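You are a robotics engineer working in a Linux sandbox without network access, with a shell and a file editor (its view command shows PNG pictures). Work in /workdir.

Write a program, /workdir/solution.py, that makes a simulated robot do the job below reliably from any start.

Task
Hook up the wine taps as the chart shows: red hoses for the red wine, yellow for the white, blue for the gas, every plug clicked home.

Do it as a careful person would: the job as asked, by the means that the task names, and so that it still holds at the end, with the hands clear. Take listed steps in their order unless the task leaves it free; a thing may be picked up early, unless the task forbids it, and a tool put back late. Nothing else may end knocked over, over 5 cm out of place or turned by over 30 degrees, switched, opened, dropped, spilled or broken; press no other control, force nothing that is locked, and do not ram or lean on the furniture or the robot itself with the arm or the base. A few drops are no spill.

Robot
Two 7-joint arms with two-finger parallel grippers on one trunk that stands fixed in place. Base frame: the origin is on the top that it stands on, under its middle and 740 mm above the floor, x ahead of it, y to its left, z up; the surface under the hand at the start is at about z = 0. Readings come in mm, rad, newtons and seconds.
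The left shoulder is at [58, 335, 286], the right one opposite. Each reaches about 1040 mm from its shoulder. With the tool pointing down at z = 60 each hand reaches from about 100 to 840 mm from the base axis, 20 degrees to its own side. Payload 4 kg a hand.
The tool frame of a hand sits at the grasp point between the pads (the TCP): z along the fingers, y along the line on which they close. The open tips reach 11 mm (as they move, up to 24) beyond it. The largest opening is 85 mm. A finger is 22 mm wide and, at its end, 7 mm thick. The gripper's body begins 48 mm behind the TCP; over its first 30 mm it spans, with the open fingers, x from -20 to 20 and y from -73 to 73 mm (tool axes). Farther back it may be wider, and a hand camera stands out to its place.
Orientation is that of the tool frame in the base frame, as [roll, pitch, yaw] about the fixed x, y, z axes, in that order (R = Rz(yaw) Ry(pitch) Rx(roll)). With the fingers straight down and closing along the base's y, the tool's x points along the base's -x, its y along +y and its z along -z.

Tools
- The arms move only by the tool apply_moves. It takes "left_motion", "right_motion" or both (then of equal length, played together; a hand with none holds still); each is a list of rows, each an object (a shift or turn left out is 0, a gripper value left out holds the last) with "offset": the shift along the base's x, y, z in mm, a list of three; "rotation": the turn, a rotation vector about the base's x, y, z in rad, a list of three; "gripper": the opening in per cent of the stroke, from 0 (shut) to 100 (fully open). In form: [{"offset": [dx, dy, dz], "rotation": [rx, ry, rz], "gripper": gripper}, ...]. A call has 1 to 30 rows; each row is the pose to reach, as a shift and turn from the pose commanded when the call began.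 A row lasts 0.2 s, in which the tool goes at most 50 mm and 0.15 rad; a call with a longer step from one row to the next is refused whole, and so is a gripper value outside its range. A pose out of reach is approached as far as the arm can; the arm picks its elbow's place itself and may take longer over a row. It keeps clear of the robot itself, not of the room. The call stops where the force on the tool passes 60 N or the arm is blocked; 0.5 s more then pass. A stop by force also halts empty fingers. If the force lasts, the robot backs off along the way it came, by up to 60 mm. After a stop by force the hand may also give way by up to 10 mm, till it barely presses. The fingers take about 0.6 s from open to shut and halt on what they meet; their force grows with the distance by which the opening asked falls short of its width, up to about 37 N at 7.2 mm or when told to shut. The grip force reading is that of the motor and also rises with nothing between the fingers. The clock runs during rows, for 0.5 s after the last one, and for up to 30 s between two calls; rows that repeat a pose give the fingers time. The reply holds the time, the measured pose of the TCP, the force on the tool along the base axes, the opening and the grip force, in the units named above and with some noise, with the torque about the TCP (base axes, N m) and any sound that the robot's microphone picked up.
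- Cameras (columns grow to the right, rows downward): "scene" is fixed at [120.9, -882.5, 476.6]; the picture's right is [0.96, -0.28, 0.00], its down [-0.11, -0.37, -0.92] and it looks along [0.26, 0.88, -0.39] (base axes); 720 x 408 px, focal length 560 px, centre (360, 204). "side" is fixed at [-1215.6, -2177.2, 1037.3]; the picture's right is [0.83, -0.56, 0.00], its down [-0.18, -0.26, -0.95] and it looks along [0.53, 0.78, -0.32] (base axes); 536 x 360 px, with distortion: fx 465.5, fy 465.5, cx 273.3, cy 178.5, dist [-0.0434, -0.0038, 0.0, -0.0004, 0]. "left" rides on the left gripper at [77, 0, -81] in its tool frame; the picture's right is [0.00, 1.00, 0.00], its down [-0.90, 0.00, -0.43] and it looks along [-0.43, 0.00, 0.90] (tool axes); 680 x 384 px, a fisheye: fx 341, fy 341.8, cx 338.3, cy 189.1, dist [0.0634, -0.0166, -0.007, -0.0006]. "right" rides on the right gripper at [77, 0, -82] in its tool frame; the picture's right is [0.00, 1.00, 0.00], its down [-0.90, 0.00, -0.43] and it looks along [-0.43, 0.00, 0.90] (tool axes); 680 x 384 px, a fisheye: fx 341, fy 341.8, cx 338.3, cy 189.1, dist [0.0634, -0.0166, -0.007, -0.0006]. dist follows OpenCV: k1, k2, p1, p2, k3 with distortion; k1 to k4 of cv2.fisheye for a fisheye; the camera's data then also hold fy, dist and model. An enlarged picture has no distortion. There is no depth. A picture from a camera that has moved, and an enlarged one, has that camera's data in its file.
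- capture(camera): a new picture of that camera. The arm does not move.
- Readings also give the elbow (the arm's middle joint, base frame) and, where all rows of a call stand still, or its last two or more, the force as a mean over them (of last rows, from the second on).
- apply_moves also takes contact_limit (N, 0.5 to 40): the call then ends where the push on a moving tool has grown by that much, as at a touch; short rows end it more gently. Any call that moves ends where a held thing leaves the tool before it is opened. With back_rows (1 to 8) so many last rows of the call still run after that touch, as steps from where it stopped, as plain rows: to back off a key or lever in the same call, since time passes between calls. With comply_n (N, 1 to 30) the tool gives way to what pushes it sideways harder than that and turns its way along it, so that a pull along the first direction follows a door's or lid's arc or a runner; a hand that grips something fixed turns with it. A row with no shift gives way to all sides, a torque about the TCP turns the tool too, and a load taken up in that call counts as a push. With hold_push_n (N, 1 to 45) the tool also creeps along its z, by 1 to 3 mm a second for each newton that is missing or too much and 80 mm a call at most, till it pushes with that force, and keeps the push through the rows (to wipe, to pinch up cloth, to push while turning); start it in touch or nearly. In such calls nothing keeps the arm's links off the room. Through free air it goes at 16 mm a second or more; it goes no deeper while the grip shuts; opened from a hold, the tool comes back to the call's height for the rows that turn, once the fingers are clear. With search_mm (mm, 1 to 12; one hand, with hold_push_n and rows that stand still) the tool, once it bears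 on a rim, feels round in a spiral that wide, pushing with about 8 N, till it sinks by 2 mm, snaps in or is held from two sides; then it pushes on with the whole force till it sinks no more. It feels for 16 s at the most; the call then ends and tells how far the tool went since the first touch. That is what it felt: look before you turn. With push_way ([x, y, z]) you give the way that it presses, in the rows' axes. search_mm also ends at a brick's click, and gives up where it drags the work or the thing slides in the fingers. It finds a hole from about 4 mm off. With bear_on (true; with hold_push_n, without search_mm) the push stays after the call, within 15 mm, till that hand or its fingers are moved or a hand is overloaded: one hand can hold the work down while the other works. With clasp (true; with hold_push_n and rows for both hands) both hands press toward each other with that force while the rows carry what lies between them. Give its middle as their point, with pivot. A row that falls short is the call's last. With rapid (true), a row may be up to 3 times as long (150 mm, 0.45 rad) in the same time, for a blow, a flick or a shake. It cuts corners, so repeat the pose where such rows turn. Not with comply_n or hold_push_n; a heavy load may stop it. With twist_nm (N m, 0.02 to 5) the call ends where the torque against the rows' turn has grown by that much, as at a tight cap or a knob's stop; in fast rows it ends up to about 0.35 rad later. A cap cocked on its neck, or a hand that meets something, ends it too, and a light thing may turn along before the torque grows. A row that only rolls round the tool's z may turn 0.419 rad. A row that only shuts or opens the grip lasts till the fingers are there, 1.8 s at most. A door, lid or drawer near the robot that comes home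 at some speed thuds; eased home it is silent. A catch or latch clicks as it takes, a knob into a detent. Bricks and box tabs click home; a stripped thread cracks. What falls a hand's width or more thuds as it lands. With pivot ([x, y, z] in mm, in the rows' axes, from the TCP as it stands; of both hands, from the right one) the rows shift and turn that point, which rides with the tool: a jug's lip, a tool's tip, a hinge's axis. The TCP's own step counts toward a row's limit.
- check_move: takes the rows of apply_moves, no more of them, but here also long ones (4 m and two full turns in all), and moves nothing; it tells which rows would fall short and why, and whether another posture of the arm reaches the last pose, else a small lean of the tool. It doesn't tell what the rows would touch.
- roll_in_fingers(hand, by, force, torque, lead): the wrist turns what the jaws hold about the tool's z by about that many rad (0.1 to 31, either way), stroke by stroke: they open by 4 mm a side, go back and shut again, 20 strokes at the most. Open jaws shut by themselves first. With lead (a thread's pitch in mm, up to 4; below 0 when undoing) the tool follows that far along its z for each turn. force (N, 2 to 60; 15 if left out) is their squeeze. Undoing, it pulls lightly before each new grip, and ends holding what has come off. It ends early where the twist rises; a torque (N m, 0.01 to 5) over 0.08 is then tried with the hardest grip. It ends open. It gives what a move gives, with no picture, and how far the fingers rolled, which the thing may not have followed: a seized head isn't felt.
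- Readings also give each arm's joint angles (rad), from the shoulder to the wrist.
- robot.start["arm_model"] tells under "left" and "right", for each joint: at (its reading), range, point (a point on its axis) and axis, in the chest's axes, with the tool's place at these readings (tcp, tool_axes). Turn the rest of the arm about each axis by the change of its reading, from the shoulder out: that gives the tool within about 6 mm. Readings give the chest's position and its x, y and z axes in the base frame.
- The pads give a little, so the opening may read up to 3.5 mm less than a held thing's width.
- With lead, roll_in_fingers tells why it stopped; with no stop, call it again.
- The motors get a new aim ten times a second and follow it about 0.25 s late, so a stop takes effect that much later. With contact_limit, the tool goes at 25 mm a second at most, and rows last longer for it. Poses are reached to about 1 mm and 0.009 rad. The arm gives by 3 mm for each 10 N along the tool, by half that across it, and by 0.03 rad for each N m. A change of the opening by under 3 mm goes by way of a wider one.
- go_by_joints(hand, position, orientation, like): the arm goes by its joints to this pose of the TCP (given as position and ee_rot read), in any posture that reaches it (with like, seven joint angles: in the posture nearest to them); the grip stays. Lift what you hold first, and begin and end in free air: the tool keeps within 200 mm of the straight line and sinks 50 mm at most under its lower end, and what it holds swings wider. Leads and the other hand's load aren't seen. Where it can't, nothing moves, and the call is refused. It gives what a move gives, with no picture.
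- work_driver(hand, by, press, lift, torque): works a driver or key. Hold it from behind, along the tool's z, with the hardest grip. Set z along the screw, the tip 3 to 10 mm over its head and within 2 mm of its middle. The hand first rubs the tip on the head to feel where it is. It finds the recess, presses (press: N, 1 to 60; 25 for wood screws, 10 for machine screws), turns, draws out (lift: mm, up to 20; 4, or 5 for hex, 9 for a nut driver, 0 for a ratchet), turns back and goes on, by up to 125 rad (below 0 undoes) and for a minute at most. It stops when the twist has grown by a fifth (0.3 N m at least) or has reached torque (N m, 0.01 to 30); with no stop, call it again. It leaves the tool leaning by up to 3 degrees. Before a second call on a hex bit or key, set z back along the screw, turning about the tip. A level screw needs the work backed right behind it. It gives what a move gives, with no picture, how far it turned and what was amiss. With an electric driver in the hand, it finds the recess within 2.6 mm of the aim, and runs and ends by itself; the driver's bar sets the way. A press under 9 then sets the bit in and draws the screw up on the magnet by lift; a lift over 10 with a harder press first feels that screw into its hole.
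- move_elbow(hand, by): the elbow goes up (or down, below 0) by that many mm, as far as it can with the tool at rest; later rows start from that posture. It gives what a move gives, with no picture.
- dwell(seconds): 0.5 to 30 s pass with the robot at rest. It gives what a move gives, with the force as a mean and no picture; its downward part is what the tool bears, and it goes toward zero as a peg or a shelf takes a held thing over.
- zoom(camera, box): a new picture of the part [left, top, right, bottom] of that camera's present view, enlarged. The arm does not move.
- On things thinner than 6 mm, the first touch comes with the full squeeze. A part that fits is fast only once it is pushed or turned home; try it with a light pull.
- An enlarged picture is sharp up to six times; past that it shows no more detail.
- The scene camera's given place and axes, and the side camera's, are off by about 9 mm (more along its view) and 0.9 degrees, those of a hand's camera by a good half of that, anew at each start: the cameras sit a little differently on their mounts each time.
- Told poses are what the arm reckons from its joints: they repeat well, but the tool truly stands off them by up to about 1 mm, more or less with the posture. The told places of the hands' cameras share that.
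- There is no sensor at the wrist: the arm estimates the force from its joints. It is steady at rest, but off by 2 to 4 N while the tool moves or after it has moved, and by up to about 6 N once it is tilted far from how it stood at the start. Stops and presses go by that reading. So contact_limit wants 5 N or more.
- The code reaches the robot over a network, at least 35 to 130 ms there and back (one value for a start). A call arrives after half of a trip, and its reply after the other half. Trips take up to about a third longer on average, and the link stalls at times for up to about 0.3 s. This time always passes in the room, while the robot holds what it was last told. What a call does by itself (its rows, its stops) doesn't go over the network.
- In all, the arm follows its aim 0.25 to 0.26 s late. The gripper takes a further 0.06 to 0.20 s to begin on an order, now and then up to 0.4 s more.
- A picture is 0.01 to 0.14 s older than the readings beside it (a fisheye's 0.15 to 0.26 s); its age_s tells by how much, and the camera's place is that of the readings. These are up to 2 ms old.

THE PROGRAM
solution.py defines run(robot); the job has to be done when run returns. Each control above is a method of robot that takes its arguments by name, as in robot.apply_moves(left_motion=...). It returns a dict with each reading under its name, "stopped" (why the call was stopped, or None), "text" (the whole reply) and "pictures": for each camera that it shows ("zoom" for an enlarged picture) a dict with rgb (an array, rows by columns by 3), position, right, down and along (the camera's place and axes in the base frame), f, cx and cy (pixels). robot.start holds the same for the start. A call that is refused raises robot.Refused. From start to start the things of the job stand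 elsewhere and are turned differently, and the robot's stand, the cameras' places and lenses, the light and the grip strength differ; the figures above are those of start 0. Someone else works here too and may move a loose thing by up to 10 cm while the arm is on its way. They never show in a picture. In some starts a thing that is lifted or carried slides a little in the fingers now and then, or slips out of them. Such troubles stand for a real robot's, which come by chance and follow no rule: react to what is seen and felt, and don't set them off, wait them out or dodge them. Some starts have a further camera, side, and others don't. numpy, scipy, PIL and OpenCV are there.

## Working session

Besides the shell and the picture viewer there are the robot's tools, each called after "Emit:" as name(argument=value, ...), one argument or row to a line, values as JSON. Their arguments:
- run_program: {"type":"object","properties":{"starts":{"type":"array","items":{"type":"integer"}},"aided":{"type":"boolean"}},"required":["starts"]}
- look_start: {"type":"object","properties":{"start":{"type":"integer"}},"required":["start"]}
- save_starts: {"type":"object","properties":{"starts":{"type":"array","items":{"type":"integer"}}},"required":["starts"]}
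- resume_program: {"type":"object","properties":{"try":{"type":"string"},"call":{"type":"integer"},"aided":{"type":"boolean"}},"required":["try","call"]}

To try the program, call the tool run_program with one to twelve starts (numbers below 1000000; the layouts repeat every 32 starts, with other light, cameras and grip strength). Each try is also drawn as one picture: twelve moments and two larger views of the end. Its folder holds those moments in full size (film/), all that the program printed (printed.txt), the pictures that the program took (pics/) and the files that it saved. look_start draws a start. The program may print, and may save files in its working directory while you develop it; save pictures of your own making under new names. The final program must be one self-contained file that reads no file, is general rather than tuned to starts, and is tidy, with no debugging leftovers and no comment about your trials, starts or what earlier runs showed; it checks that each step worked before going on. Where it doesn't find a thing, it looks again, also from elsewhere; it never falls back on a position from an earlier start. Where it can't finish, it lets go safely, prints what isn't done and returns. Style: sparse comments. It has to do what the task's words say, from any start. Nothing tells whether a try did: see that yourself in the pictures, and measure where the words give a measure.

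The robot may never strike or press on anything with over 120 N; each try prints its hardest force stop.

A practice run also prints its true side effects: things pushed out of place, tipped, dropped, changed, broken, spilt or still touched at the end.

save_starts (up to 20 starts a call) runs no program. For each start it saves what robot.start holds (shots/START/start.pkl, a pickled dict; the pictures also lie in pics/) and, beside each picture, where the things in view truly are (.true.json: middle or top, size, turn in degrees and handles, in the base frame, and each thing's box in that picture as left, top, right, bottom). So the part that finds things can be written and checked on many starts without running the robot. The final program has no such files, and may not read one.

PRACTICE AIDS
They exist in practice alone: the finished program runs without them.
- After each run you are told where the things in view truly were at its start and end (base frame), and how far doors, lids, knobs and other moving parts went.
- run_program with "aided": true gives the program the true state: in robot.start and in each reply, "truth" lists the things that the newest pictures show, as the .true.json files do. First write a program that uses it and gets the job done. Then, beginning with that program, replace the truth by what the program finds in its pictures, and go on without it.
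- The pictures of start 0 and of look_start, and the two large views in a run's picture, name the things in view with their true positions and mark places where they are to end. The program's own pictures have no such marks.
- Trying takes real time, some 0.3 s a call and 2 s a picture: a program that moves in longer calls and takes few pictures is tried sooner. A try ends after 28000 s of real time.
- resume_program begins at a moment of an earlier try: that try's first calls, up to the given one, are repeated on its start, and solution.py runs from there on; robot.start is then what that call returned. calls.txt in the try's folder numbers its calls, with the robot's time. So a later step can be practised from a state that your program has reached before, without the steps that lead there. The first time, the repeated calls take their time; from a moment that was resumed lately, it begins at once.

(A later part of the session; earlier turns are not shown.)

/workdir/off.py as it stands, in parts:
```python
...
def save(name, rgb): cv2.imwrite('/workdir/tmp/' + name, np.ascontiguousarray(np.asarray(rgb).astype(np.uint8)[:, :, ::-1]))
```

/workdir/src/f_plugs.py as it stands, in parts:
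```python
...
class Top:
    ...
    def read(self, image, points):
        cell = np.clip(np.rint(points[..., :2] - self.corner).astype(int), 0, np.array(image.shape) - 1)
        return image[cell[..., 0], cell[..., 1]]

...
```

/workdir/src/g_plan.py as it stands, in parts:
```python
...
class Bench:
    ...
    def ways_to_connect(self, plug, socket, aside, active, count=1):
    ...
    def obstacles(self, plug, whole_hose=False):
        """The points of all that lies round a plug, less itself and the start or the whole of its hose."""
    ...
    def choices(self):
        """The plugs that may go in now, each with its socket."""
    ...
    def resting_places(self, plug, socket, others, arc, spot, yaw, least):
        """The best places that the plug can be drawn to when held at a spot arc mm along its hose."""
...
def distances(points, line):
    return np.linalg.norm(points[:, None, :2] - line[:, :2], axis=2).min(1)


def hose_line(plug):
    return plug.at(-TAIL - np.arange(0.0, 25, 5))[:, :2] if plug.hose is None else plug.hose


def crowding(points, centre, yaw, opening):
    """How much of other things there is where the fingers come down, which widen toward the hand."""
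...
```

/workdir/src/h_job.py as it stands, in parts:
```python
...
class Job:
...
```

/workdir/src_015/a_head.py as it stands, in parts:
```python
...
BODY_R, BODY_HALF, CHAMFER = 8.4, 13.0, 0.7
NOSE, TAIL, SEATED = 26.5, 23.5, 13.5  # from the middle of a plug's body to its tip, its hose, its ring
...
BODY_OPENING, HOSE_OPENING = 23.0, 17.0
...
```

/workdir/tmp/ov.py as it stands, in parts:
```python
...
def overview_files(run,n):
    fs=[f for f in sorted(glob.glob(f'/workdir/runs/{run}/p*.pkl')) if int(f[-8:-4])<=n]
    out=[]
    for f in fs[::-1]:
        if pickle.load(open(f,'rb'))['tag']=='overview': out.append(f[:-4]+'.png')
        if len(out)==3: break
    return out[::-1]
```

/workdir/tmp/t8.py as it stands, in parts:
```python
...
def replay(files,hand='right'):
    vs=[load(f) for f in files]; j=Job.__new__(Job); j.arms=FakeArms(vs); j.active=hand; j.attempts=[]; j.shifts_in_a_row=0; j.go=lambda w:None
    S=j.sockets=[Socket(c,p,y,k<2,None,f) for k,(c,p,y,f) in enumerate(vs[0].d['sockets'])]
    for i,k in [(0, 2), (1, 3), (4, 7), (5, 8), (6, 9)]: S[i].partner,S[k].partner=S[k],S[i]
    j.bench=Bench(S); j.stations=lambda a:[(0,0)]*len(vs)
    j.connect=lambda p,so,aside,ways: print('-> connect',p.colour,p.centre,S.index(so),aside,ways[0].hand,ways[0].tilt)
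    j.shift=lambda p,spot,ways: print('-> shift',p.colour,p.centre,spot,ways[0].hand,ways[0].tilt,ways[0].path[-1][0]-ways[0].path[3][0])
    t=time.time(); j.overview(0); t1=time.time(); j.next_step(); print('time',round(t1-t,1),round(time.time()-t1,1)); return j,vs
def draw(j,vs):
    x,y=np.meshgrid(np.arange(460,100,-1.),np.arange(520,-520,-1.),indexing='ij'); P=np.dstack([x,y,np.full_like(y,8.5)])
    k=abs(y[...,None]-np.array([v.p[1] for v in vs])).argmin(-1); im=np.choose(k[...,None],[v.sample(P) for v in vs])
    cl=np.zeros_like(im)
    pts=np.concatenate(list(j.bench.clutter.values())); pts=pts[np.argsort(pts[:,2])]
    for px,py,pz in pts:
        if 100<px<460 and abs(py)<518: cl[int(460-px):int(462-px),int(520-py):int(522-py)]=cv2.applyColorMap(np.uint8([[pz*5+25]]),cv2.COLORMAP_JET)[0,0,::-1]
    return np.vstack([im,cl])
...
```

```bash
cd /workdir; cat src/g_plan.py
```

```text
# ---------------------------------------------------------------- planning

def frame(plug, roll=0.0):
    return turn(2, plug.yaw) @ turn(1, -plug.pitch) @ turn(0, roll)


def tip_depth(tilt):
    return FINGER_HALF * abs(np.sin(np.radians(tilt))) + FINGER_REACH * np.cos(np.radians(tilt))


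def grasp_pose(plug, tilt):
    """Pads on the plug's body, short of its front end and just clear of the table."""
    ahead = FINGER_HALF * np.cos(np.radians(tilt)) + FINGER_REACH * np.sin(np.radians(tilt))
    offset = [BODY_HALF - 3 - ahead, 0, tip_depth(tilt) + 1.5 - BODY_R]
    return plug.centre + frame(plug) @ offset, frame(plug) @ turn(1, 180 - tilt)


def pinch_pose(point, yaw, tilt):
    back = FINGER_REACH * np.sin(np.radians(tilt)) * heading(yaw)
    return np.append(point[:2], tip_depth(tilt) + 0.7) - back, tool(yaw, tilt)


def park_pose(hand):
    p, R = pose(380, 330 * SIDE[hand], 650, 0, 45)
    return p, R @ turn(2, -50 * SIDE[hand])


class Hold:
    """How a plug sits in the hand."""

    def __init__(self, where, plug):
        self.offset = where[1].T @ (plug.centre - where[0])
        self.axes = where[1].T @ frame(plug)

    def pose(self, plug, roll=0.0):
        R = frame(plug, roll) @ self.axes.T
        return plug.centre - R @ self.offset, R


@dataclass
class Way:
    hand: str
    tilt: float
    roll: float
    swivel: float
    path: list
    cost: float


class Bench:
    """The sockets, what stands behind them and what lies before them."""

    def __init__(self, sockets):
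        self.sockets = sockets
        self.face = np.median([s.centre[0] for s in sockets])
        self.loose = []
        self.clutter = {}

    def survey(self, tops):
        """Find the loose plugs, which of them share a hose, and all that lies or hangs in the way."""
        eyes = np.array([top.view.p[1] for top in tops])
        self.loose = []
        for colour in COLOURS:
            clouds = [relief(top, [other for other in tops if other is not top], colour) for top in tops]
            points = np.concatenate([c[abs(c[:, 1:2] - eyes).argmin(1) == k] for k, c in enumerate(clouds)])
            self.clutter[colour] = points[points[:, 0] < self.face - 15]
            seen = [sight for top, cloud in zip(tops, clouds) for sight in self.sight_plugs(top, cloud, colour)]
            sockets = [s for s in self.sockets if s.colour == colour and not (s.filled and s.partner.filled)]
            ends = [s.plug() for s in sockets if s.filled]
            for _, plug in sorted(seen, key=lambda sight: -sight[0]):
                if len(ends) < len(sockets) and all(np.linalg.norm(plug.centre - end.centre) > 15 for end in ends):
                    ends.append(plug)
            pair_up(tops, ends, len(sockets))
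            self.loose += [end for end in ends if not end.socket]

    def sight_plugs(self, top, cloud, colour):
        seated = [top.flat(s.plug().centre) for s in self.sockets if s.filled and s.colour == colour]
        for score, plug in top.plugs(colour):
            cell = plug.centre[:2]
            z = np.median(cloud[np.argsort(distances(top.flat(cloud), cell[None]))[:30], 2])
            if z > 22:
                plug.centre = top.raised(cell, z - 2)
            if not (self.solid(np.linspace(plug.centre, top.view.p, 80), -4).any()
                    or any(np.linalg.norm(place - cell) < 13 for place in seated)):
                yield score - abs(cell[1] - top.view.p[1]) / 1000, plug

    def solid(self, points, margin=0.0):
        x, y, z = np.asarray(points).T
        inside = (x > self.face + 45 - margin) & (z < 430)
        for socket in self.sockets:
            half, height = (52, 222) if socket.on_box else (34, 92)
            inside |= ((x > socket.centre[0] - margin) & (abs(y - socket.centre[1]) < half + 2 * margin)
                       & (z < height + 2 * margin))
        return inside

    def is_clear(self, poses):
        points = np.concatenate([p + hand_outline(BODY_OPENING) @ R.T for p, R in poses])
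        low = points[points[:, 2] < SOCKET_Z + BODY_R + 3]
        for socket in self.sockets:
            if socket.filled and (abs(low[:, :2] - socket.centre[:2]) < [55, 14]).all(1).any():
                return False
        columns = np.hypot(points[:, 0] - SHOULDER[0], abs(points[:, 1]) - SHOULDER[1]) < 82
        return not (self.solid(points, 2.0) | columns & (points[:, 2] < SHOULDER[2] + 90)).any()

    def perch(self, hand, where):
        x, y, _ = where[0]
        y = SIDE[hand] * max(SIDE[hand] * y, -170)
        return np.array([np.clip(x, 220, self.face - 110), y, 300.0]), where[1]

    def approach(self, hand, grasp):
        perch, low = self.perch(hand, grasp), shifted(grasp, 55 * UP)
        toward = perch[0] - low[0]
        return [perch, shifted(low, 90 * toward / np.linalg.norm(toward)), low, grasp]

    def lift(self, grasp, aside):
        out = shifted(grasp, aside)
        back = min(0.0, self.face - 75 - out[0][0])
        return [shifted(grasp, 9 * UP), shifted(out, 10 * UP), shifted(out, [back / 5, 0, 25]),
                shifted(out, [back, 0, 62])]

    def lookout(self, hold, socket, roll):
        """Where the carry ends; at a box, where neither plug nor hose hides the socket."""
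        aside = 25 * np.sign(socket.centre[1] - socket.partner.centre[1])
        return shifted(hold.pose(socket.plug(30), roll), [0, aside, 75] if socket.on_box else 25 * UP)

    def easiest(self, path_for, options, active, count=1):
        """The least strained ways among options of (cost, tilt, roll); path_for gives their poses."""
        options = [(cost + abs(swivel) / 60 + 0.25 * (hand != active), hand, tilt, roll, swivel)
                   for cost, tilt, roll in options for hand in SIDE for swivel in (0, 20, -20)]
        ways, paths = [], {}
        for cost, hand, tilt, roll, swivel in sorted(options):
            if len(ways) == count and cost > ways[-1].cost:
                break
            if (hand, tilt, roll) not in paths:
                path = path_for(hand, tilt, roll)
                reached = all(within_reach(hand, where) for where in path)
                paths[hand, tilt, roll] = path if reached and self.is_clear(route(path[1:], 40, 20)) else None
            if paths[hand, tilt, roll]:
                cost += strain(hand, paths[hand, tilt, roll], swivel)
                if cost < np.inf:
                    ways.append(Way(hand, tilt, roll, swivel, paths[hand, tilt, roll], cost))
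                    ways = sorted(ways, key=lambda way: way.cost)[:count]
        return ways

    def ways_to_connect(self, plug, socket, aside, active, count=1):
        def path_for(hand, tilt, roll):
            grasp = grasp_pose(plug, tilt)
            hold = Hold(grasp, plug)
            return [*self.approach(hand, grasp), *self.lift(grasp, aside), self.lookout(hold, socket, roll),
                    hold.pose(socket.plug(30), roll), hold.pose(socket.plug(), roll)]

        best_tilt = 27 if socket.on_box else 17
        options = [(abs(tilt - best_tilt) / 40 + abs(roll) / 40, tilt, roll)
                   for tilt in range(0, 36, 5) for roll in (0, 15, -15, 30, -30)]
        return self.easiest(path_for, options, active, count)

    def obstacles(self, plug, whole_hose=False):
        """The points of all that lies round a plug, less itself and the start or the whole of its hose."""
        own = self.clutter[plug.colour]
        hose = hose_line(plug) if whole_hose else plug.at(-TAIL - np.arange(0.0, 20, 5))
        itself = (distances(own, plug.at(np.arange(-9.0, 10, 3))) < 13) | (distances(own, hose[:40]) < 8)
        metal = patch([-23, -21, -19, -17, -15, 15, 17, 19, 21, 23, 25], (-2, 0, 2)).T
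        points = np.concatenate([own[~itself | (own[:, 2] > plug.centre[2] + 15)],
                                 *(self.clutter[colour] for colour in COLOURS if colour != plug.colour),
                                 *(other.at(*metal) for other in self.loose if other is not plug)])
        return points[distances(points, plug.centre[None]) < 260]

    def side_step(self, plug, points):
        """From how far aside the fingers must come to push away hoses that hang over a plug; None if they can't."""
        if crowding(points, plug.centre, plug.yaw, BODY_OPENING) <= FREE:
            return np.zeros(3)
        low = points[points[:, 2] < plug.centre[2] + 17]
        if crowding(low, plug.centre, plug.yaw, BODY_OPENING) > FREE or plug.centre[0] > self.face - 52:
            return None
        for step in sorted(patch((-24, -12, 0), np.arange(-56, 57, 4)), key=np.linalg.norm):
            aside = turn(2, plug.yaw) @ np.append(step, 0)
            if crowding(points, plug.centre + aside + 18 * UP, plug.yaw, BODY_OPENING + 10) <= FREE / 2:
                return aside
        return None

    def choices(self):
        """The plugs that may go in now, each with its socket."""
        for colour in COLOURS:
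            plugs = [p for p in self.loose if p.colour == colour]
            empty = [s for s in self.sockets if s.colour == colour and not s.filled]
            if any(s.partner.filled for s in empty):
                yield from ((p, p.mate.socket.partner) for p in plugs if p.mate and p.mate.socket)
                continue
            lefts = [s for s in empty if s.centre[1] > s.partner.centre[1]]
            for plug in plugs if lefts else []:
                middle = (plug.centre[1] + (plug.mate or plug).centre[1]) / 2
                left = lefts[0 if middle >= np.mean([p.centre[1] for p in plugs]) else -1]
                nearer = abs(plug.centre[1] - left.centre[1]) < abs(plug.centre[1] - left.partner.centre[1])
                yield plug, left if (is_left_end(plug) if plug.mate else nearer) else left.partner

    def hindrances(self, choices):
        """For each choice, the trouble that it and the best order of the other hoses will bring."""
        harm = functools.cache(self.harm)

        def outlook(plug, socket, others, filled):
            later = [(p, s) for p, s in others if s not in (socket, socket.partner)]
            cost = 60 * landing_risk(plug, socket, filled) + sum(harm(plug, socket, *other) for other in later)
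            filled = filled + [socket, socket.partner]
            return cost + min((outlook(*other, later, filled) for other in later), default=0)

        fresh = [(plug, socket) for plug, socket in choices if not socket.partner.filled]
        return [-300 if socket.partner.filled else outlook(plug, socket, fresh, [s for s in self.sockets if s.filled])
                for plug, socket in choices]

    def harm(self, plug, socket, other, its_socket):
        """A hose that goes in may cover another's plug, pen it in, or tangle with it if that lies on top."""
        ys = np.interp(np.cos(np.linspace(0, np.pi, 80)), (-1, 1), (socket.centre[1], socket.partner.centre[1]))
        gap = distances(other.centre[None], np.column_stack([self.arch(socket, ys), ys]))[0]
        line = np.concatenate([hose_line(other), other.at(np.arange(-TAIL, NOSE, 5))[:, :2]])
        cost = 45 * np.exp(-(gap / 34) ** 2) + 40 * self.penned(other.centre, its_socket, socket)
        if plug.covered is not None and other.colour != plug.colour and (distances(plug.covered, line) < 8).any():
            cost += 120 + abs(plug.centre + plug.mate.centre - socket.centre - socket.partner.centre)[1] / 3
        return cost

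    def arch(self, socket, y):
        """How far toward the robot the hose between a socket and its partner hangs."""
        share = (y - socket.centre[1]) / (socket.partner.centre[1] - socket.centre[1])
        return self.face - 15 - 152 * np.maximum(4 * share * (1 - share), 0) ** 0.35

    def penned(self, place, socket, fence):
        """Whether a place lies inside the hose from the socket fence, and the socket to go to outside."""
        inside, goal = (self.arch(fence, where[1]) < min(where[0], self.face - 16) for where in (place, socket.centre))
        return inside and not goal

    def shifts(self, plug, socket, active, least):
        """Ways to take the plug by its body or its hose and lay it at least so far off, where it is easy to pick up."""
        others, line = self.obstacles(plug, whole_hose=True), hose_line(plug)
        own = self.clutter[plug.colour]
        spots = [(crowding(self.obstacles(plug), plug.centre, plug.yaw, BODY_OPENING), 0, plug.centre, plug.yaw)]
        for k in range(1, min(len(line) - 1, 34)):
            dx, dy = line[k - 1] - line[k + 1]
            spot, yaw = np.append(line[k], BODY_R), np.degrees(np.arctan2(dy, dx))
            if (own[distances(own, spot[None]) < 7, 2] < 14).sum() > 5:
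                spots.append((crowding(others, spot, yaw, HOSE_OPENING), TAIL + 5 * k, spot, yaw))
        for crowded, arc, spot, yaw in sorted(spots, key=lambda spot: spot[0] + spot[1] / 4):
            goals = self.resting_places(plug, socket, others, arc, spot, yaw, least) if crowded <= 60 else []
            for goal in itertools.islice((g for g in goals if self.ways_to_connect(g, socket, np.zeros(3), active)), 3):
                def path_for(hand, tilt, roll):
                    grasp = pinch_pose(spot, yaw, tilt) if arc else grasp_pose(plug, tilt)
                    laid = Hold(grasp, plug).pose(goal)
                    if arc:
                        laid[0][2] = grasp[0][2]
                    return [*self.approach(hand, grasp), shifted(grasp, 9 * UP), shifted(laid, 9 * UP),
                            shifted(laid, 2 * UP)]

                options = [(abs(tilt) / 40, tilt, 0) for tilt in range(-20, 31, 10)]
                ways = self.easiest(path_for, options, active, 3)
                if ways:
                    yield spot if arc else None, ways
                if ways or not self.easiest(lambda *way: path_for(*way)[:4], options, active):
                    break

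    def resting_places(self, plug, socket, others, arc, spot, yaw, least):
        """The best places that the plug can be drawn to when held at a spot arc mm along its hose."""
        swing = -np.clip(plug.yaw, *np.array([-1, 1]) * max(0.0, 120 - 2 * arc))
        raised = others[others[:, 2] > 11]
        fences = [s for s in self.sockets if s.filled and s.partner.filled]
        places = []
        for step in patch(np.arange(-132, 133, 12), np.arange(-132, 133, 12), [0]):
            centre = (spot + step + turn(2, swing) @ (plug.centre - spot)) * [1, 1, 0] + BODY_R * UP
            moved = centre - plug.centre
            if not (210 < centre[0] < self.face - 50 and np.linalg.norm(step) > least
                    and self.sockets[-1].centre[1] - 30 < centre[1] < self.sockets[0].centre[1] + 30):
                continue
            if arc and moved @ plug.axis > min(0, 35 - arc) / 2:
                continue
            if plug.mate and plug.mate.socket:
                span = np.linalg.norm(spot + step - plug.mate.at(-TAIL))
                if span > HOSE_LENGTH[plug.colour] - max(0, arc - TAIL) - 60:
                    continue
            cost = (crowding(others, centre, plug.yaw + swing, BODY_OPENING + 14) / 4 + np.linalg.norm(step) / 2
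                    + np.linalg.norm(centre - socket.centre) / 8
                    + 25 * sum(self.penned(centre, socket, fence) for fence in fences))
            places.append([cost, step, Plug(plug.colour, centre, plug.yaw + swing)])
        places = sorted(places, key=lambda place: place[0])[:60]
        for place in places:
            place[0] += max(crowding(raised, spot + t * place[1], yaw + t * swing, 10)
                            for t in np.linspace(0.1, 1, 10)) / 3
        return [goal for _, _, goal in sorted(places, key=lambda place: place[0])[:20]]


def landing_risk(plug, socket, filled):
    """With one end in, a hose springs open; its other end may then come to lie under a hose that is in."""
    start, span = socket.centre[1], socket.partner.centre[1] - socket.centre[1]
    y = start + 72 * np.sign(span) + 0.58 * (plug.mate.centre[1] - start if plug.mate else span)
    return sum(np.exp(-((y - 0.9 * s.centre[1] - 0.1 * s.partner.centre[1]) / 48) ** 2) for s in filled)


def distances(points, line):
    return np.linalg.norm(points[:, None, :2] - line[:, :2], axis=2).min(1)


def hose_line(plug):
    return plug.at(-TAIL - np.arange(0.0, 25, 5))[:, :2] if plug.hose is None else plug.hose


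def crowding(points, centre, yaw, opening):
    """How much of other things there is where the fingers come down, which widen toward the hand."""
    along, across = ((points[:, :2] - centre[:2]) @ turn(2, yaw)[:2, :2]).T
    z = points[:, 2] - centre[2] + BODY_R
    half = opening / 2 + np.interp(z, [4, 12, 20, 36, 44], [7, 9, 14, 16, 28])
    under = (-13 - 0.35 * z < along) & (along < 12) & (abs(across) < half)
    on_nose = (12 <= along) & (along < NOSE) & (abs(across) < 5) & (opening >= BODY_OPENING)
    return 4 * ((under | on_nose) & (z > -4)).sum()
```

```bash
cd /workdir; cat src/h_job.py; cat src/harness.py; cat tmp/t9.py
```

```text
# ---------------------------------------------------------------- the job

class Job:
    def __init__(self, robot):
        self.arms = Arms(robot)
        self.bench = Bench([Socket('', np.array([370.0, 0, SOCKET_Z]))])
        self.sockets = []
        self.active = None
        self.parked, self.calibrated = set(), set()
        self.attempts, self.unseen, self.way_out = [], [], []
        self.shifts_in_a_row = 0
        self.in_doubt = False

    def prepare(self):
        for hand in SIDE:
            if hand not in self.parked:
                p, R = self.arms.pose(hand)
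                self.arms.try_move(hand, (np.array([290, p[1], 430.0]), R))
        for hand in SIDE:
            if hand not in self.parked:
                self.arms.swing_to(hand, park_pose(hand))
                self.parked.add(hand)
        for hand in ('right', 'left'):
            if hand not in self.calibrated:
                self.use(hand)
                self.calibrate()
            if not self.sockets[0].partner:
                self.consult_chart()

    def rise(self):
        """Lift the empty hand out from among the hoses; a taut one clings to a finger until it is given slack."""
        arms, hand = self.arms, self.active
        way_out, self.way_out = self.way_out, []
        if way_out:
            arms.try_move(hand, *way_out, step=10, contact_limit=12)
        for attempt in range(7):
            start = arms.aim[hand]
            above = shifted(start, [-6, 0, max(30, 90 - start[0][2])])
            if start[0][2] > 250 or not arms.try_move(hand, above, self.bench.perch(hand, above), step=25,
                                                      contact_limit=8):
                return
            pull = np.array(arms.readings[hand + '_contact_force']) * [1, 1, 0]
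            dbg('CAUGHT', arms.look(hand) and pull)
            arms.try_move(hand, above, start, step=25, contact_limit=12)
            slack = shifted(start, 25 * pull / max(np.linalg.norm(pull), 1.0))
            if self.bench.is_clear([slack]):
                arms.try_move(hand, slack, step=10, contact_limit=8)
            arms.grip(hand, (40, 10, 60)[attempt % 3])
        arms.move(hand, above, self.bench.perch(hand, above), step=25, contact_limit=25)

    def park(self):
        if self.active:
            self.rise()
            self.arms.swing_to(self.active, park_pose(self.active))
            self.active = None

    def use(self, hand):
        if hand != self.active:
            self.park()
            self.active = hand
        self.rise()

    def go(self, where):
        """Take the empty hand to a pose high above the table."""
        self.use(self.active or 'right')
        if all(np.allclose(a, b) for a, b in zip(self.arms.aim[self.active], where)):
            return
        if self.arms.width(self.active) < STROKE - 3:
            self.arms.grip(self.active, STROKE)
        if strain(self.active, [self.arms.aim[self.active], where]) < 1 and self.arms.is_upright(self.active):
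            if not self.arms.try_move(self.active, where, step=50):
                return
        self.arms.swing_to(self.active, where)

    def calibrate(self):
        """Sight the sockets from many sides, which gives their places and the camera's true mount."""
        arms, hand, side = self.arms, self.active, SIDE[self.active]
        sightings = []
        stations = [(200, 300, 10), (0, 300, 10), (-200, 300, 10), (330, 300, 5), (-180, 260, 20), (100, 260, 20)]
        for k, (y, z, tilt) in enumerate(stations):
            self.go(pose(255, y * side, z, 0, tilt))
            sightings += sight_rings(arms.look(hand))
            sockets = adjust(sightings)[1] if sightings else []
            if len(sockets) >= (5 if self.sockets else sum(SOCKETS.values())) and k > 0:
                break
        if not sockets:
            raise Setback('no socket was found')
        x = np.median([s.centre[0] for s in sockets])
        self.go(pose(x - 110, -20 * side, 280, 0, 10))
        for back, y, z, yaw, tilt in ((105, -20, 175, 0, 25), (100, -10, 140, -25, 20), (100, -50, 140, 25, 20),
                                      (70, -20, 140, 0, 0), (115, -40, 125, 0, 40)):
            arms.move(hand, pose(x - back, y * side, z, yaw * side, tilt))
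            sightings += sight_rings(arms.look(hand))
        mount, sockets, error = adjust(sightings)
        dbg('calibrated', hand, mount, round(error, 2), ' '.join(f'{k.colour[0]}{k.centre[:2]}' for k in sockets))
        if error > 0.6:
            raise Setback('the sightings of the sockets do not agree')
        arms.mount[hand] = mount
        if not self.sockets:
            if any(sum(s.colour == colour for s in sockets) != count for colour, count in SOCKETS.items()):
                raise Setback('not all sockets were found')
            self.sockets, self.bench = sockets, Bench(sockets)
            for socket in sockets[:2]:
                socket.on_box = True
        self.calibrated.add(hand)

    def consult_chart(self):
        middle = np.median([s.centre for s in self.sockets], axis=0)
        for aside, z in ((20, 380), (70, 400), (-20, 350), (110, 380), (0, 430)):
            self.go(pose(self.bench.face - 110, middle[1] + aside, z, 0, 35))
            view = self.arms.look(self.active, middle + [220, 20, 135], 460)
            pairs = read_chart(view, [s.colour for s in self.sockets])
            if pairs:
                for i, j in pairs:
                    self.sockets[i].partner, self.sockets[j].partner = self.sockets[j], self.sockets[i]
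                return
        raise Setback('the chart could not be read')

    def stations(self, aside=0):
        """Three places across the table, each with a heading that spares the wrist; the nearest comes first."""
        side, here = SIDE[self.active], self.arms.aim[self.active][0][1]
        ys = np.array([250, 25, -200]) + aside
        stations = [(side * y, side * max(0, y - 200) / 4) for y in ys]
        return stations if side * here > ys[1] else stations[::-1]

    def overview(self, afresh):
        """Look over the table; afresh counts the tries that came to nothing and varies the places."""
        tops = []
        for back, (y, yaw) in zip((110, 170, 110), self.stations((0, 25, -25, 50)[afresh % 4])):
            self.go(pose(self.bench.face - back, y, 285 + 20 * (afresh % 3), yaw, -13))
            view = self.arms.look(self.active)
            tops.append(Top(view, (240, view.p[1]), np.array([230, 480])))
        self.bench.survey(tops)

    def inspect(self):
        """Look at every socket: which are empty, where the boxes stand, and which plugs stick out."""
        self.arms.heard.clear()
        self.unseen, proud = list(self.sockets), []
        for back, aside in ((130, 0), (100, 40)):
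            stations = self.stations(aside)
            for y, yaw in stations:
                for socket in list(self.unseen):
                    if y != min((other for other, _ in stations), key=lambda other: abs(other - socket.centre[1])):
                        continue
                    self.go(pose(self.bench.face - back, y, 270, yaw, 5))
                    view = self.arms.look(self.active, socket.plug().centre, 80)
                    out = sticks_out(view, socket)
                    dbg('inspect', self.sockets.index(socket), socket.filled, out)
                    if out is None and not self.refind(socket, view):
                        continue
                    self.unseen.remove(socket)
                    socket.filled = out is not None and out < 3 + 2 * socket.on_box
                    if out is not None and not socket.filled:
                        proud.append(socket.plug(out))
        self.in_doubt = False
        return proud

    def refind(self, socket, view):
        """Whether the socket shows empty; a box may have been moved, and is then placed anew."""
        if socket.on_box:
            view = self.arms.look(self.active)
        reach = 130 if socket.on_box else 8
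        steps = np.arange(-reach, reach, 1.5)
        for spot in spot_rings(view, socket.centre[0] + steps, socket.centre[1] + steps):
            ring, share = fit_ring(view, spot)
            nearest = min((s for s in self.sockets if s.colour == ring.colour),
                          key=lambda s: np.linalg.norm(s.centre - ring.centre) + 1e3 * (s is not socket and s.on_box))
            if ring.colour == socket.colour and share > 0.6 and (
                    nearest is socket or np.linalg.norm(nearest.centre - ring.centre) > 25):
                if socket.on_box:
                    socket.centre = ring.centre
                return True
        return False

    def tried(self, plug):
        return sum(colour == plug.colour and np.linalg.norm(centre - plug.centre) < 20
                   for colour, centre in self.attempts)

    def next_step(self):
        """Connect the handiest plug, or else free one that cannot be picked up where it lies."""
        bench, steps = self.bench, []
        choices = list(bench.choices())
        for (plug, socket), hindrance in zip(choices, bench.hindrances(choices)):
            points, tried = bench.obstacles(plug), self.tried(plug)
            cost = hindrance + 60 * tried - 15 * socket.on_box + np.linalg.norm(plug.centre - socket.centre) / 20
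            aside = bench.side_step(plug, points)
            if aside is None:
                trouble, aside = 200 + crowding(points, plug.centre, plug.yaw, BODY_OPENING) / 4, np.zeros(3)
            else:
                trouble = 1.5 * np.linalg.norm(aside) + 130 * (tried % 3 == 2)
            steps += [(cost + trouble, plug, socket, aside), (cost + 120, plug, socket, None)]
            dbg('choice', plug.colour[0], plug.centre.round(), self.sockets.index(socket), round(cost), round(trouble), aside, plug.covered is not None and len(plug.covered))
        for _, plug, socket, aside in sorted(steps, key=lambda step: step[0]):
            if aside is not None:
                ways = bench.ways_to_connect(plug, socket, aside, self.active, 4)
                if ways:
                    self.shifts_in_a_row = 0
                    return self.connect(plug, socket, aside, ways)
            else:
                least = 25 + 15 * (self.shifts_in_a_row % 6)
                shifts = list(itertools.islice(bench.shifts(plug, socket, self.active, least), 1 + self.tried(plug)))
                self.shifts_in_a_row += 1
                if shifts:
                    return self.shift(plug, *shifts[-1])
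        self.in_doubt = True
        raise Setback('no plug that could go in next was found')

    def line_up(self, plug, ways):
        self.attempts.append((plug.colour, plug.centre))
        for way in ways:
            self.use(way.hand)
            self.arms.swing_to(way.hand, way.path[0], way.swivel)
            dbg('way', way.hand, way.tilt, way.roll, way.swivel, round(way.cost, 2))
            if self.arms.can_follow(way.hand, way.path[1:]):
                return way
        raise Setback('no arm reaches')

    def look_closely(self, plug, way):
        views = []
        for where in way.path[1:3]:
            self.arms.move(way.hand, where, opening=BODY_OPENING)
            views.append(self.arms.look(way.hand, plug.centre, 100))
        found, share = fit_plug(views, plug)
        dbg('fit', plug.centre, round(plug.yaw), '->', found and (found.centre, round(found.yaw, 1), round(found.pitch, 1)), round(share, 2))
        if share < 0.35 or np.linalg.norm((found.centre - plug.centre)[:2]) > 25:
            raise Setback('the plug is not where it was')
        return found

    def take(self, hand, grasp, opening, aside=np.zeros(3)):
        arms = self.arms
        if aside.any():
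            arms.move(hand, shifted(grasp, aside + 55 * UP), shifted(grasp, aside + 18 * UP), step=15)
            self.way_out = [shifted(grasp, 20 * UP), shifted(grasp, aside + 20 * UP)]
            stopped = arms.try_move(hand, shifted(grasp, 18 * UP), step=4, contact_limit=9)
            dbg('aside', arms.look(hand) and arms.readings[hand + '_contact_force'], stopped)
            if stopped:
                raise Setback('what hangs over the plug does not give way')
        arms.settle(hand, shifted(grasp, 18 * UP))
        arms.try_move(hand, grasp, step=5, contact_limit=9)
        dbg('down', round(arms.pose(hand)[0][2] - grasp[0][2], 1))
        if arms.pose(hand)[0][2] - grasp[0][2] > 4:
            raise Setback('the fingers came down on something')
        least, most = (15, 18.6) if opening == BODY_OPENING else (3, 11.5)
        if not least < arms.grip(hand, 0) < most:
            dbg('width', arms.width(hand))
            arms.grip(hand, opening)
            raise Setback('the fingers did not close on the right thing')

    def carry(self, hand, *poses):
        stopped = self.arms.try_move(hand, *poses, step=25, contact_limit=10)
        if self.arms.width(hand) < 3:
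            raise Setback('the plug slipped out of the fingers')
        if stopped:
            raise Setback(stopped)

    def shift(self, plug, spot, ways):
        dbg('SHIFT', plug.colour, plug.centre, spot, ways[0].path[-1][0] - ways[0].path[3][0])
        way = self.line_up(plug, ways)
        arms, hand, grasp = self.arms, way.hand, way.path[3]
        opening = BODY_OPENING if spot is None else HOSE_OPENING
        if spot is None:
            grasp = grasp_pose(self.look_closely(plug, way), way.tilt)
        else:
            arms.move(hand, *way.path[1:3], opening=opening)
            grasp = shifted(grasp, hose_offset(arms.look(hand, spot, 100), plug.colour, spot, grasp[1][:, 1]))
        self.take(hand, grasp, opening)
        try:
            arms.try_move(hand, *way.path[4:], step=10, contact_limit=7)
        finally:
            arms.grip(hand, opening + 6)
            self.way_out = [shifted(arms.aim[hand], 20 * UP), shifted(grasp, 22 * UP)]

    def connect(self, plug, socket, aside, ways):
        dbg('CONNECT', plug.colour, plug.centre, self.sockets.index(socket), aside)
        way = self.line_up(plug, ways)
        arms, hand = self.arms, way.hand
        plug = self.look_closely(plug, way)
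        grasp = grasp_pose(plug, way.tilt)
        self.take(hand, grasp, BODY_OPENING, aside)
        hold, lift = Hold(arms.pose(hand), plug), self.bench.lift(grasp, aside)
        hold.offset[1] = 0.0
        try:
            dbg(arms.look(hand, plug.centre, 60) and 'held')
            self.carry(hand, *lift)
            self.insert(hand, hold, socket, way.roll)
            self.way_out = []
        except Setback:
            if arms.width(hand) > 3:
                below = [where for where in lift[::-1] if where[0][2] < arms.aim[hand][0][2] + 30]
                arms.try_move(hand, *below, shifted(grasp, 4 * UP), step=25, contact_limit=10)
            raise
        finally:
            arms.grip(hand, BODY_OPENING + 6)

    def insert(self, hand, hold, socket, roll):
        arms = self.arms
        self.carry(hand, self.bench.lookout(hold, socket, roll))
        if socket.on_box:
            ring, share = fit_ring(arms.look(hand, socket.centre, 70), socket, free_yaw=True)
            dbg('ring', ring.centre - socket.centre, round(ring.yaw, 1), round(share, 2))
            if share < 0.45:
                self.in_doubt = True
                raise Setback('the box is not where it was')
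            socket.centre, socket.yaw = ring.centre, ring.yaw
        before = hold.pose(socket.plug(30), roll)
        self.carry(hand, before)
        # The push makes the wrist give and the plug's nose dip, so the nose starts a little high.
        for pitch, raised in ((2.5, -0.5), (7.5, -1), (-2.5, -1), (2.5, 4), (2.5, -5)):
            arms.settle(hand, shifted(hold.pose(socket.plug(17, pitch), roll), raised * UP))
            dbg(arms.look(hand, socket.plug(17).centre, 60) and 'aimed')
            if self.push_home(hand, hold, socket):
                return
            arms.move(hand, shifted(arms.aim[hand], -18 * socket.axis), before, step=8)
            if arms.width(hand) < 15:
                break
        self.in_doubt = True
        raise Setback('the plug did not click home')

    def push_home(self, hand, hold, socket):
        arms = self.arms
        reply = arms.play(hand, [{}] * 5, hold_push_n=20, search_mm=6, push_way=socket.axis.tolist())
        arms.aim[hand] = p, R = arms.pose(hand)
        dbg('pushed', p + R @ hold.offset - socket.plug().centre, 'snap' in reply['text'])
        socket.filled = any(line.startswith('heard') and 'snap' in line for line in reply['text'].splitlines())
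        if socket.filled and socket.on_box:
            socket.centre = np.append((p + R @ hold.offset + (SEATED - 1) * socket.axis)[:2], SOCKET_Z)
        return socket.filled

    def press_in(self, plug):
        """Push home a plug that sticks out of its socket."""
        dbg('PRESS', plug.colour, plug.centre)
        self.in_doubt = True
        options = [(abs(tilt - 25) / 40, tilt, 0) for tilt in range(0, 36, 5)]
        way = self.line_up(plug, self.bench.easiest(
            lambda hand, tilt, _: self.bench.approach(hand, grasp_pose(plug, tilt)), options, self.active, 4))
        self.arms.move(way.hand, *way.path[1:3], opening=BODY_OPENING)
        self.take(way.hand, way.path[3], BODY_OPENING)
        try:
            self.push_home(way.hand, Hold(way.path[3], plug), plug.socket)
        finally:
            self.arms.grip(way.hand, BODY_OPENING + 6)

    def advance(self, afresh):
        """Do the next thing that is open; returns whether all plugs were seen to be home."""
        self.prepare()
        if self.in_doubt or all(s.filled for s in self.sockets) or any('pop' in sound for sound in self.arms.heard):
            proud = [plug for plug in self.inspect() if self.tried(plug) < 3]
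            if proud:
                self.press_in(proud[0])
            if proud or all(s.filled for s in self.sockets):
                return not proud
        self.overview(afresh)
        if not any('pop' in sound for sound in self.arms.heard):
            self.next_step()
        return False

    def work(self):
        setbacks = 0
        for _ in range(70):
            try:
                if self.advance(setbacks):
                    return
                setbacks = 0
            except Setback as setback:
                print('Setback:', setback)
                dbg('SETBACK', setback)
                setbacks += 1
                if setbacks > 10:
                    return

    def stand_clear(self):
        for _ in range(3):
            try:
                return self.park()
            except Setback as setback:
                print('Setback:', setback)

    def report(self):
        if not self.sockets:
            return 'Not done: the sockets were not found, and no hose is connected.'
        empty = [f'{s.colour} socket {k} from the left' for k, s in enumerate(self.sockets, 1) if not s.filled]
        if empty:
            return 'Not done: no plug is home in ' + ', '.join(empty) + '.'
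        if self.unseen:
            return f'Done, but {len(self.unseen)} of the plugs were only heard, not seen, to be home.'
        return 'Done: every plug clicked home as the chart shows.'


def run(robot):
    job = Job(robot)
    try:
        job.work()
    finally:
        job.stand_clear()
        print(job.report())


# ======== development harness
_run = run
def run(robot):
    import sys, json, time, traceback, pickle
    out = sys.stdout
    sys.stdout = open('log.txt', 'w', buffering=1)
    np.set_printoptions(precision=1, suppress=True, linewidth=200)
    calls = open('calls_full.txt', 'w', buffering=1)
    class Spy:
        start = robot.start; Refused = robot.Refused; n = 0; clock = 0
        def __getattr__(self, name):
            def f(**kw):
                Spy.n += 1
                try: r = getattr(robot, name)(**kw)
                except robot.Refused as e:
                    print(f'  [{Spy.n}] REFUSED {name} {e}'); raise
                h = kw.get('hand') or kw.get('camera') or ('left' if 'left_motion' in kw else 'right' if 'right_motion' in kw else None)
                Spy.clock = r.get('clock', Spy.clock)
                notes = [l for l in r['text'].split('\n') if not l.startswith(('left_', 'right_', 'chest', 'clock', 'left joints', 'right joints', 'head', 'taken', 'every row')) and 'f, cx and cy' not in l]
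                s = f'[{Spy.n}] t={Spy.clock} {name} {h} ' + ' '.join(f'{k}={v}' for k, v in kw.items() if k in ('contact_limit', 'hold_push_n', 'search_mm', 'box'))
                if h and h + '_position' in r:
                    s += f" p={r[h+'_position']} rpy={r[h+'_ee_rot']} F={r[h+'_contact_force']} w={r[h+'_grip_width']} g={r[h+'_grasp_force']} q={r[h+'_joint angles']}"
                calls.write(s + ' ' + ' | '.join(notes) + '\n')
                if notes: print(f'  [{Spy.n}] t={Spy.clock}', name, ' | '.join(n[:130] for n in notes))
                if r.get('pictures'):
                    pic = list(r['pictures'].values())[0]
                    job = JOB[0] if JOB else None
                    cv2.imwrite(f'p{Spy.n:04d}.png', pic['rgb'][:, :, ::-1])
                    pickle.dump(dict(pic={k: v for k, v in pic.items() if k != 'rgb'}, hand=h, truth=r.get('truth'), tag=sys._getframe(3).f_code.co_name,
                                     mount=job.arms.mount[h].copy(), pose=job.arms.pose(h), width=job.arms.width(h),
                                     sockets=[(s.colour, s.centre, s.yaw, s.filled) for s in job.sockets]), open(f'p{Spy.n:04d}.pkl', 'wb'))
                    Spy.truth = r.get('truth')
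                return r
            return f
    JOB = []
    init = Job.__init__
    def spy_init(self, *a): init(self, *a); JOB.append(self)
    Job.__init__ = spy_init
    globals()['SPY'] = Spy
    t0 = time.time(); c0 = time.process_time()
    try:
        _run(Spy())
    except Exception:
        traceback.print_exc(file=sys.stdout); traceback.print_exc(file=out)
    print('END real', round(time.time() - t0), 'cpu', round(time.process_time() - c0), 'calls', Spy.n, 'clock', Spy.clock)
    sys.stdout = out
    lines = open('log.txt').read().split('\n')
    print('\n'.join(l[:150] for l in lines if l.startswith(('Done', 'Not done', 'END'))))
def dbg(*a):
    print(f'  [{SPY.n}]', *a)
import sys
a=sys.argv[1:]; sys.argv=sys.argv[:1]
exec(open('/workdir/tmp/t8.py').read()); exec(open('/workdir/tmp/ov.py').read())
j,vs=replay(overview_files(a[0],int(a[1]))); save('m.png',draw(j,vs))
```

```bash
cd /workdir; cat tmp/t8.py tmp/ov.py off.py tmp/ed.py; cat tmp/t25.py; ls runs | tail -30
```

```text
exec(open('/workdir/off.py').read()); import time
def dbg(*a): print(*a)
class FakeArms:
    def __init__(s,vs): s.vs=list(vs); s.aim={'left':pose(300,0,300),'right':pose(300,0,300)}
    def look(s,*a): return s.vs.pop(0)
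def replay(files,hand='right'):
    vs=[load(f) for f in files]; j=Job.__new__(Job); j.arms=FakeArms(vs); j.active=hand; j.attempts=[]; j.shifts_in_a_row=0; j.go=lambda w:None
    S=j.sockets=[Socket(c,p,y,k<2,None,f) for k,(c,p,y,f) in enumerate(vs[0].d['sockets'])]
    for i,k in [(0, 2), (1, 3), (4, 7), (5, 8), (6, 9)]: S[i].partner,S[k].partner=S[k],S[i]
    j.bench=Bench(S); j.stations=lambda a:[(0,0)]*len(vs)
    j.connect=lambda p,so,aside,ways: print('-> connect',p.colour,p.centre,S.index(so),aside,ways[0].hand,ways[0].tilt)
    j.shift=lambda p,spot,ways: print('-> shift',p.colour,p.centre,spot,ways[0].hand,ways[0].tilt,ways[0].path[-1][0]-ways[0].path[3][0])
    t=time.time(); j.overview(0); t1=time.time(); j.next_step(); print('time',round(t1-t,1),round(time.time()-t1,1)); return j,vs
def draw(j,vs):
    x,y=np.meshgrid(np.arange(460,100,-1.),np.arange(520,-520,-1.),indexing='ij'); P=np.dstack([x,y,np.full_like(y,8.5)])
    k=abs(y[...,None]-np.array([v.p[1] for v in vs])).argmin(-1); im=np.choose(k[...,None],[v.sample(P) for v in vs])
    cl=np.zeros_like(im)
    pts=np.concatenate(list(j.bench.clutter.values())); pts=pts[np.argsort(pts[:,2])]
    for px,py,pz in pts:
        if 100<px<460 and abs(py)<518: cl[int(460-px):int(462-px),int(520-py):int(522-py)]=cv2.applyColorMap(np.uint8([[pz*5+25]]),cv2.COLORMAP_JET)[0,0,::-1]
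    return np.vstack([im,cl])
if len(sys.argv)>1:
    j,vs=replay([f'runs/{sys.argv[1]}/p{int(n):04d}.png' for n in sys.argv[2:]]); save('m.png',draw(j,vs))
import sys,glob,pickle,os
def overview_files(run,n):
    fs=[f for f in sorted(glob.glob(f'/workdir/runs/{run}/p*.pkl')) if int(f[-8:-4])<=n]
    out=[]
    for f in fs[::-1]:
        if pickle.load(open(f,'rb'))['tag']=='overview': out.append(f[:-4]+'.png')
        if len(out)==3: break
    return out[::-1]
import glob, pickle, sys, os
src = ''.join(open(f).read() for f in sorted(glob.glob('/workdir/src/[a-w]_*.py')))
exec(compile(src, 'src', 'exec'), globals())
np.set_printoptions(precision=1, suppress=True, linewidth=200)
def load(path, mount=None):
    d = pickle.load(open(path[:-4] + '.pkl', 'rb'))
    pic = dict(d['pic']); pic['rgb'] = cv2.imread(path[:-4] + '.png')[:, :, ::-1].copy()
    v = View(pic, d['mount'] if mount is None else mount); v.d = d
    return v
def save(name, rgb): cv2.imwrite('/workdir/tmp/' + name, np.ascontiguousarray(np.asarray(rgb).astype(np.uint8)[:, :, ::-1]))
def sub(p, *pairs):
    p='/workdir/src/'+p; s=open(p).read()
    for a,b in pairs:
        assert s.count(a)==1,(p,a,s.count(a))
        s=s.replace(a,b)
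    open(p,'w').write(s)
def between(p,a,b,new):
    p='/workdir/src/'+p; s=open(p).read(); i=s.index(a); j=s.index(b,i) if b else len(s)
    open(p,'w').write(s[:i]+new+s[j:])
exec(open('/workdir/off.py').read()); exec(open('/workdir/tmp/ov.py').read()); import re
ims=[]
for a in sys.argv[1:]:
    run,*sel=a.split(':')
    for l in open(f'runs/{run}/log.txt'):
        m=re.match(r'\s*\[(\d+)\] (SHIFT|CONNECT) (\w+) \[([^\]]*)\] (.*)',l)
        if not m: continue
        n=int(m[1])
        if (sel and not int(sel[0])<=n<=int(sel[1])) or (not sel and m[2]!='SHIFT'): continue
        c=np.array(m[4].split(),float); y0=c[1]
        vs=[load(f) for f in overview_files(run,n)]; ys=np.array([v.p[1] for v in vs])
        x,y=np.meshgrid(np.arange(440,140,-1.),np.arange(y0+160,y0-160,-1.),indexing='ij'); P=np.dstack([x,y,np.full_like(y,8.5)])
        v=vs[abs(ys-y0).argmin()]; im=np.ascontiguousarray(v.sample(P)); px=lambda p:(int(y0+160-p[1]),int(440-p[0]))
        cv2.putText(im,f'{run[9:]}:{n} {m[2][0]}',(5,292),0,.6,(255,255,255),2); cv2.circle(im,px(c),16,(0,255,0),1)
        if m[2]=='SHIFT':
            g=re.findall(r'\[([^\]]*)\]',m[5]); d=np.array(g[-1].split(),float); s=np.array(g[0].split(),float) if len(g)>1 else c
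            cv2.arrowedLine(im,px(s),px(s+d),(0,255,255),1)
        ims.append(im)
while len(ims)%6: ims.append(ims[0]*0)
save('m.png',np.vstack([np.hstack(ims[i:i+6]) for i in range(0,len(ims),6)]))
010_start12
010_start4
011_start10
011_start12
011_start14
011_start15
011_start4
011_start5
011_start8
011_start9
012_start12
012_start16
012_start19
012_start23
012_start24
012_start4
012_start8
012_start9
013_start8
014_start8
015_start1
015_start11
015_start13
015_start17
015_start2
015_start24
015_start3
015_start6
015_start7
015_start8
```

```bash
cd /workdir; time timeout 300 python3 tmp/t9.py 015_start8 342
```

```text
red [401. 106.  45.]0 [392.  51.   8.]24 [343. 361.   8.]5 [337. 461.   8.]7 0-1:7,395* 2-3:4,375*
choice r [392.  51.   8.] 7 -292 320 [0. 0. 0.] 7Traceback (most recent call last):
  File "/workdir/tmp/t9.py", line 4, in <module>
    j,vs=replay(overview_files(a[0],int(a[1]))); save('m.png',draw(j,vs))
         ~~~~~~^^^^^^^^^^^^^^^^^^^^^^^^^^^^^^^^
  File "<string>", line 13, in replay
  File "src", line 1239, in next_step
Setback: no plug that could go in next was found

real	0m3.894s
user	0m4.008s
sys	0m0.088s
```

```bash
cd /workdir; grep -E "SHIFT|CONNECT|SETBACK|CAUGHT|HIDDEN|heard: [^s]|False|PRESS|REFUSED|stopped \(" runs/015_start8/log.txt | grep -v choice; timeout 200 python3 tmp/t25.py 015_start8:200:420
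```

```text
  [69] CONNECT yellow [287.1  18.1   8.4] 5 [0. 0. 0.]
  [107] CONNECT yellow [332.4 -86.6   8.4] 8 [0. 0. 0.]
  [141] CONNECT blue [ 299.  -181.7    8.4] 6 [0. 0. 0.]
  [179] CONNECT blue [ 344.4 -256.7    8.4] 9 [0. 0. 0.]
  [213] CONNECT red [358.7 258.    8.4] 4 [0. 0. 0.]
  [247] CONNECT yellow [341.5 208.3   8.4] 1 [0. 0. 0.]
  [283] SHIFT yellow [293.8 107.9   8.4] [261.3 162.5   8.4] [36. 48.  2.]
  [306] CONNECT yellow [360.2 185.5   8.4] 3 [0. 0. 0.]
  [342] SETBACK no plug that could go in next was found
  [351] inspect 7 False None
  [354] inspect 0 False None
  [357] inspect 2 False None
  [368] SETBACK no plug that could go in next was found
  [377] inspect 7 False None
  [380] inspect 0 False None
  [383] inspect 2 False None
  [394] SETBACK no plug that could go in next was found
  [403] inspect 7 False None
  [406] inspect 0 False None
  [409] inspect 2 False None
  [420] SHIFT red [392.2  53.1   8.4] [259.5  17.2   8.4] [-60.  12.   2.]
  [444] SHIFT red [350.5  -0.7   8.4] [259.   17.5   8.4] [-36.  72.   2.]
  [467] SHIFT red [363.5  13.6   8.4] [245.6  23.6   8.4] [-48.  60.   2.]
  [493] SHIFT red [329.9  -0.8   8.4] [265.8  23.6   8.4] [-48.  48.   2.]
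  [516] SHIFT red [283.    0.3   8.4] [261.1  18.7   8.4] [-24.  24.   2.]
  [542] SHIFT red [303.6 -10.4   8.4] [263.2  16.5   8.4] [-48.  24.   2.]
  [567] SHIFT red [250.9  -6.6   8.4] [235.3  17.3   8.4] [-12.   0.   2.]
  [591] SHIFT red [247.5 -12.    8.4] [222.7  23.7   8.4] [-12.  12.   2.]
  [614] SHIFT red [248.  -12.9   8.4] [216.1  36.1   8.4] [-24.  -0.   2.]
  [638] CONNECT red [222.2 -15.1   8.4] 7 [0. 0. 0.]
  [671] CONNECT red [343.3 361.2   8.4] 2 [0. 0. 0.]
  [706] CONNECT red [330.  410.5   8.4] 0 [0. 0. 0.]
```

View /workdir/tmp/m.png

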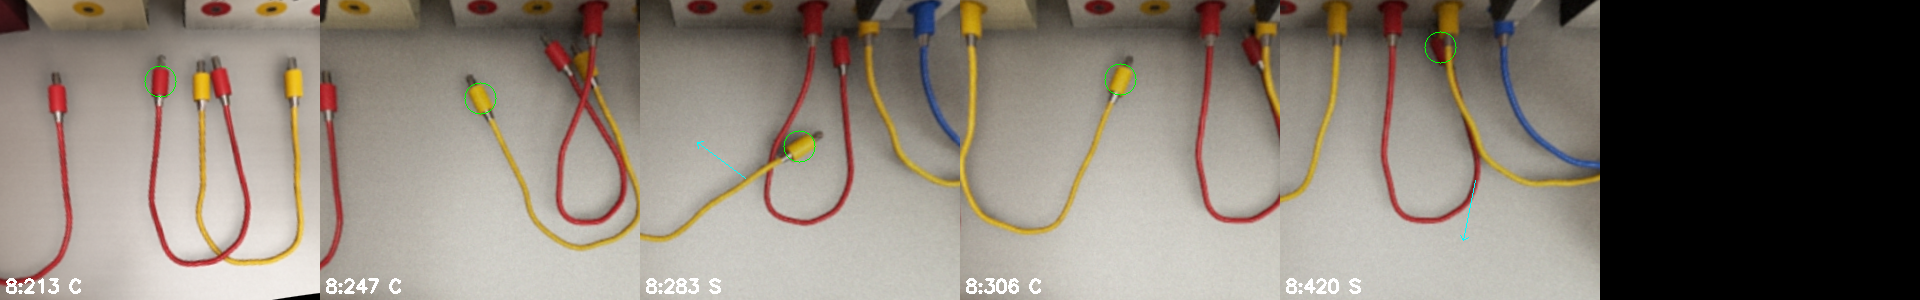

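```bash
cd /workdir; cat > tmp/t27.py <<'E'
import sys
a=sys.argv[1:]; sys.argv=sys.argv[:1]
exec(open('/workdir/tmp/t8.py').read()); exec(open('/workdir/tmp/ov.py').read())
Job.next_step=lambda s:None
j,vs=replay(overview_files(a[0],int(a[1]))); save('m.png',draw(j,vs))
b=j.bench
for plug,socket in list(b.choices())[:1]:
    others, line = b.obstacles(plug, whole_hose=True), hose_line(plug); own=b.clutter[plug.colour]
    for k in range(1,min(len(line)-1,50),2):
        dx, dy = line[k - 1] - line[k + 1]
        spot, yaw = np.append(line[k], BODY_R), np.degrees(np.arctan2(dy, dx))
        n=(own[distances(own, spot[None]) < 7, 2] < 14).sum(); cr=crowding(others, spot, yaw, HOSE_OPENING)
        g=b.resting_places(plug,socket,others,TAIL+5*k,spot,yaw,25) if cr<=60 else None
        print(k,spot,round(yaw),n,cr,g is not None and [(x.centre[:2].round().tolist(),bool(b.ways_to_connect(x,socket,np.zeros(3),'right'))) for x in g[:3]])
E
timeout 300 python3 tmp/t27.py 015_start8 342
```

```text
red [401. 106.  45.]0 [392.  51.   8.]24 [343. 361.   8.]5 [337. 461.   8.]7 0-1:7,395* 2-3:4,375*
time 3.5 0.0
1 [365.2  40.6   8.4] 16 11 360 False
3 [355.7  37.5   8.4] 20 17 328 False
5 [346.4  33.8   8.4] 22 17 296 False
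7 [337.1  30.    8.4] 20 17 280 False
9 [327.6  26.9   8.4] 18 15 280 False
11 [318.1  23.9   8.4] 18 13 276 False
13 [308.6  20.8   8.4] 18 8 252 False
15 [299.   18.    8.4] 12 3 256 False
17 [289.1  16.3   8.4] 10 0 256 False
19 [279.3  14.5   8.4] 10 9 224 False
21 [269.4  13.8   8.4] -3 17 144 False
23 [259.4  14.6   8.4] -7 16 16 []
25 [249.8  17.1   8.4] -25 14 0 []
27 [241.2  22.3   8.4] -33 16 0 []
29 [233.2  28.3   8.4] -41 15 0 []
31 [226.6  35.7   8.4] -56 15 0 []
33 [221.6  44.4   8.4] -68 15 0 []
35 [219.   54.    8.4] -82 15 0 []
37 [219.   64.    8.4] -92 12 0 []
39 [219.4  74.    8.4] -94 17 40 []
41 [221.4  83.8   8.4] -109 15 88 False
43 [225.8  92.7   8.4] -128 13 136 False
45 [233.3  99.3   8.4] -149 8 140 False
47 [242.5 103.2   8.4] -161 0 148 False
49 [252.  106.1   8.4] -163 0 156 False
```

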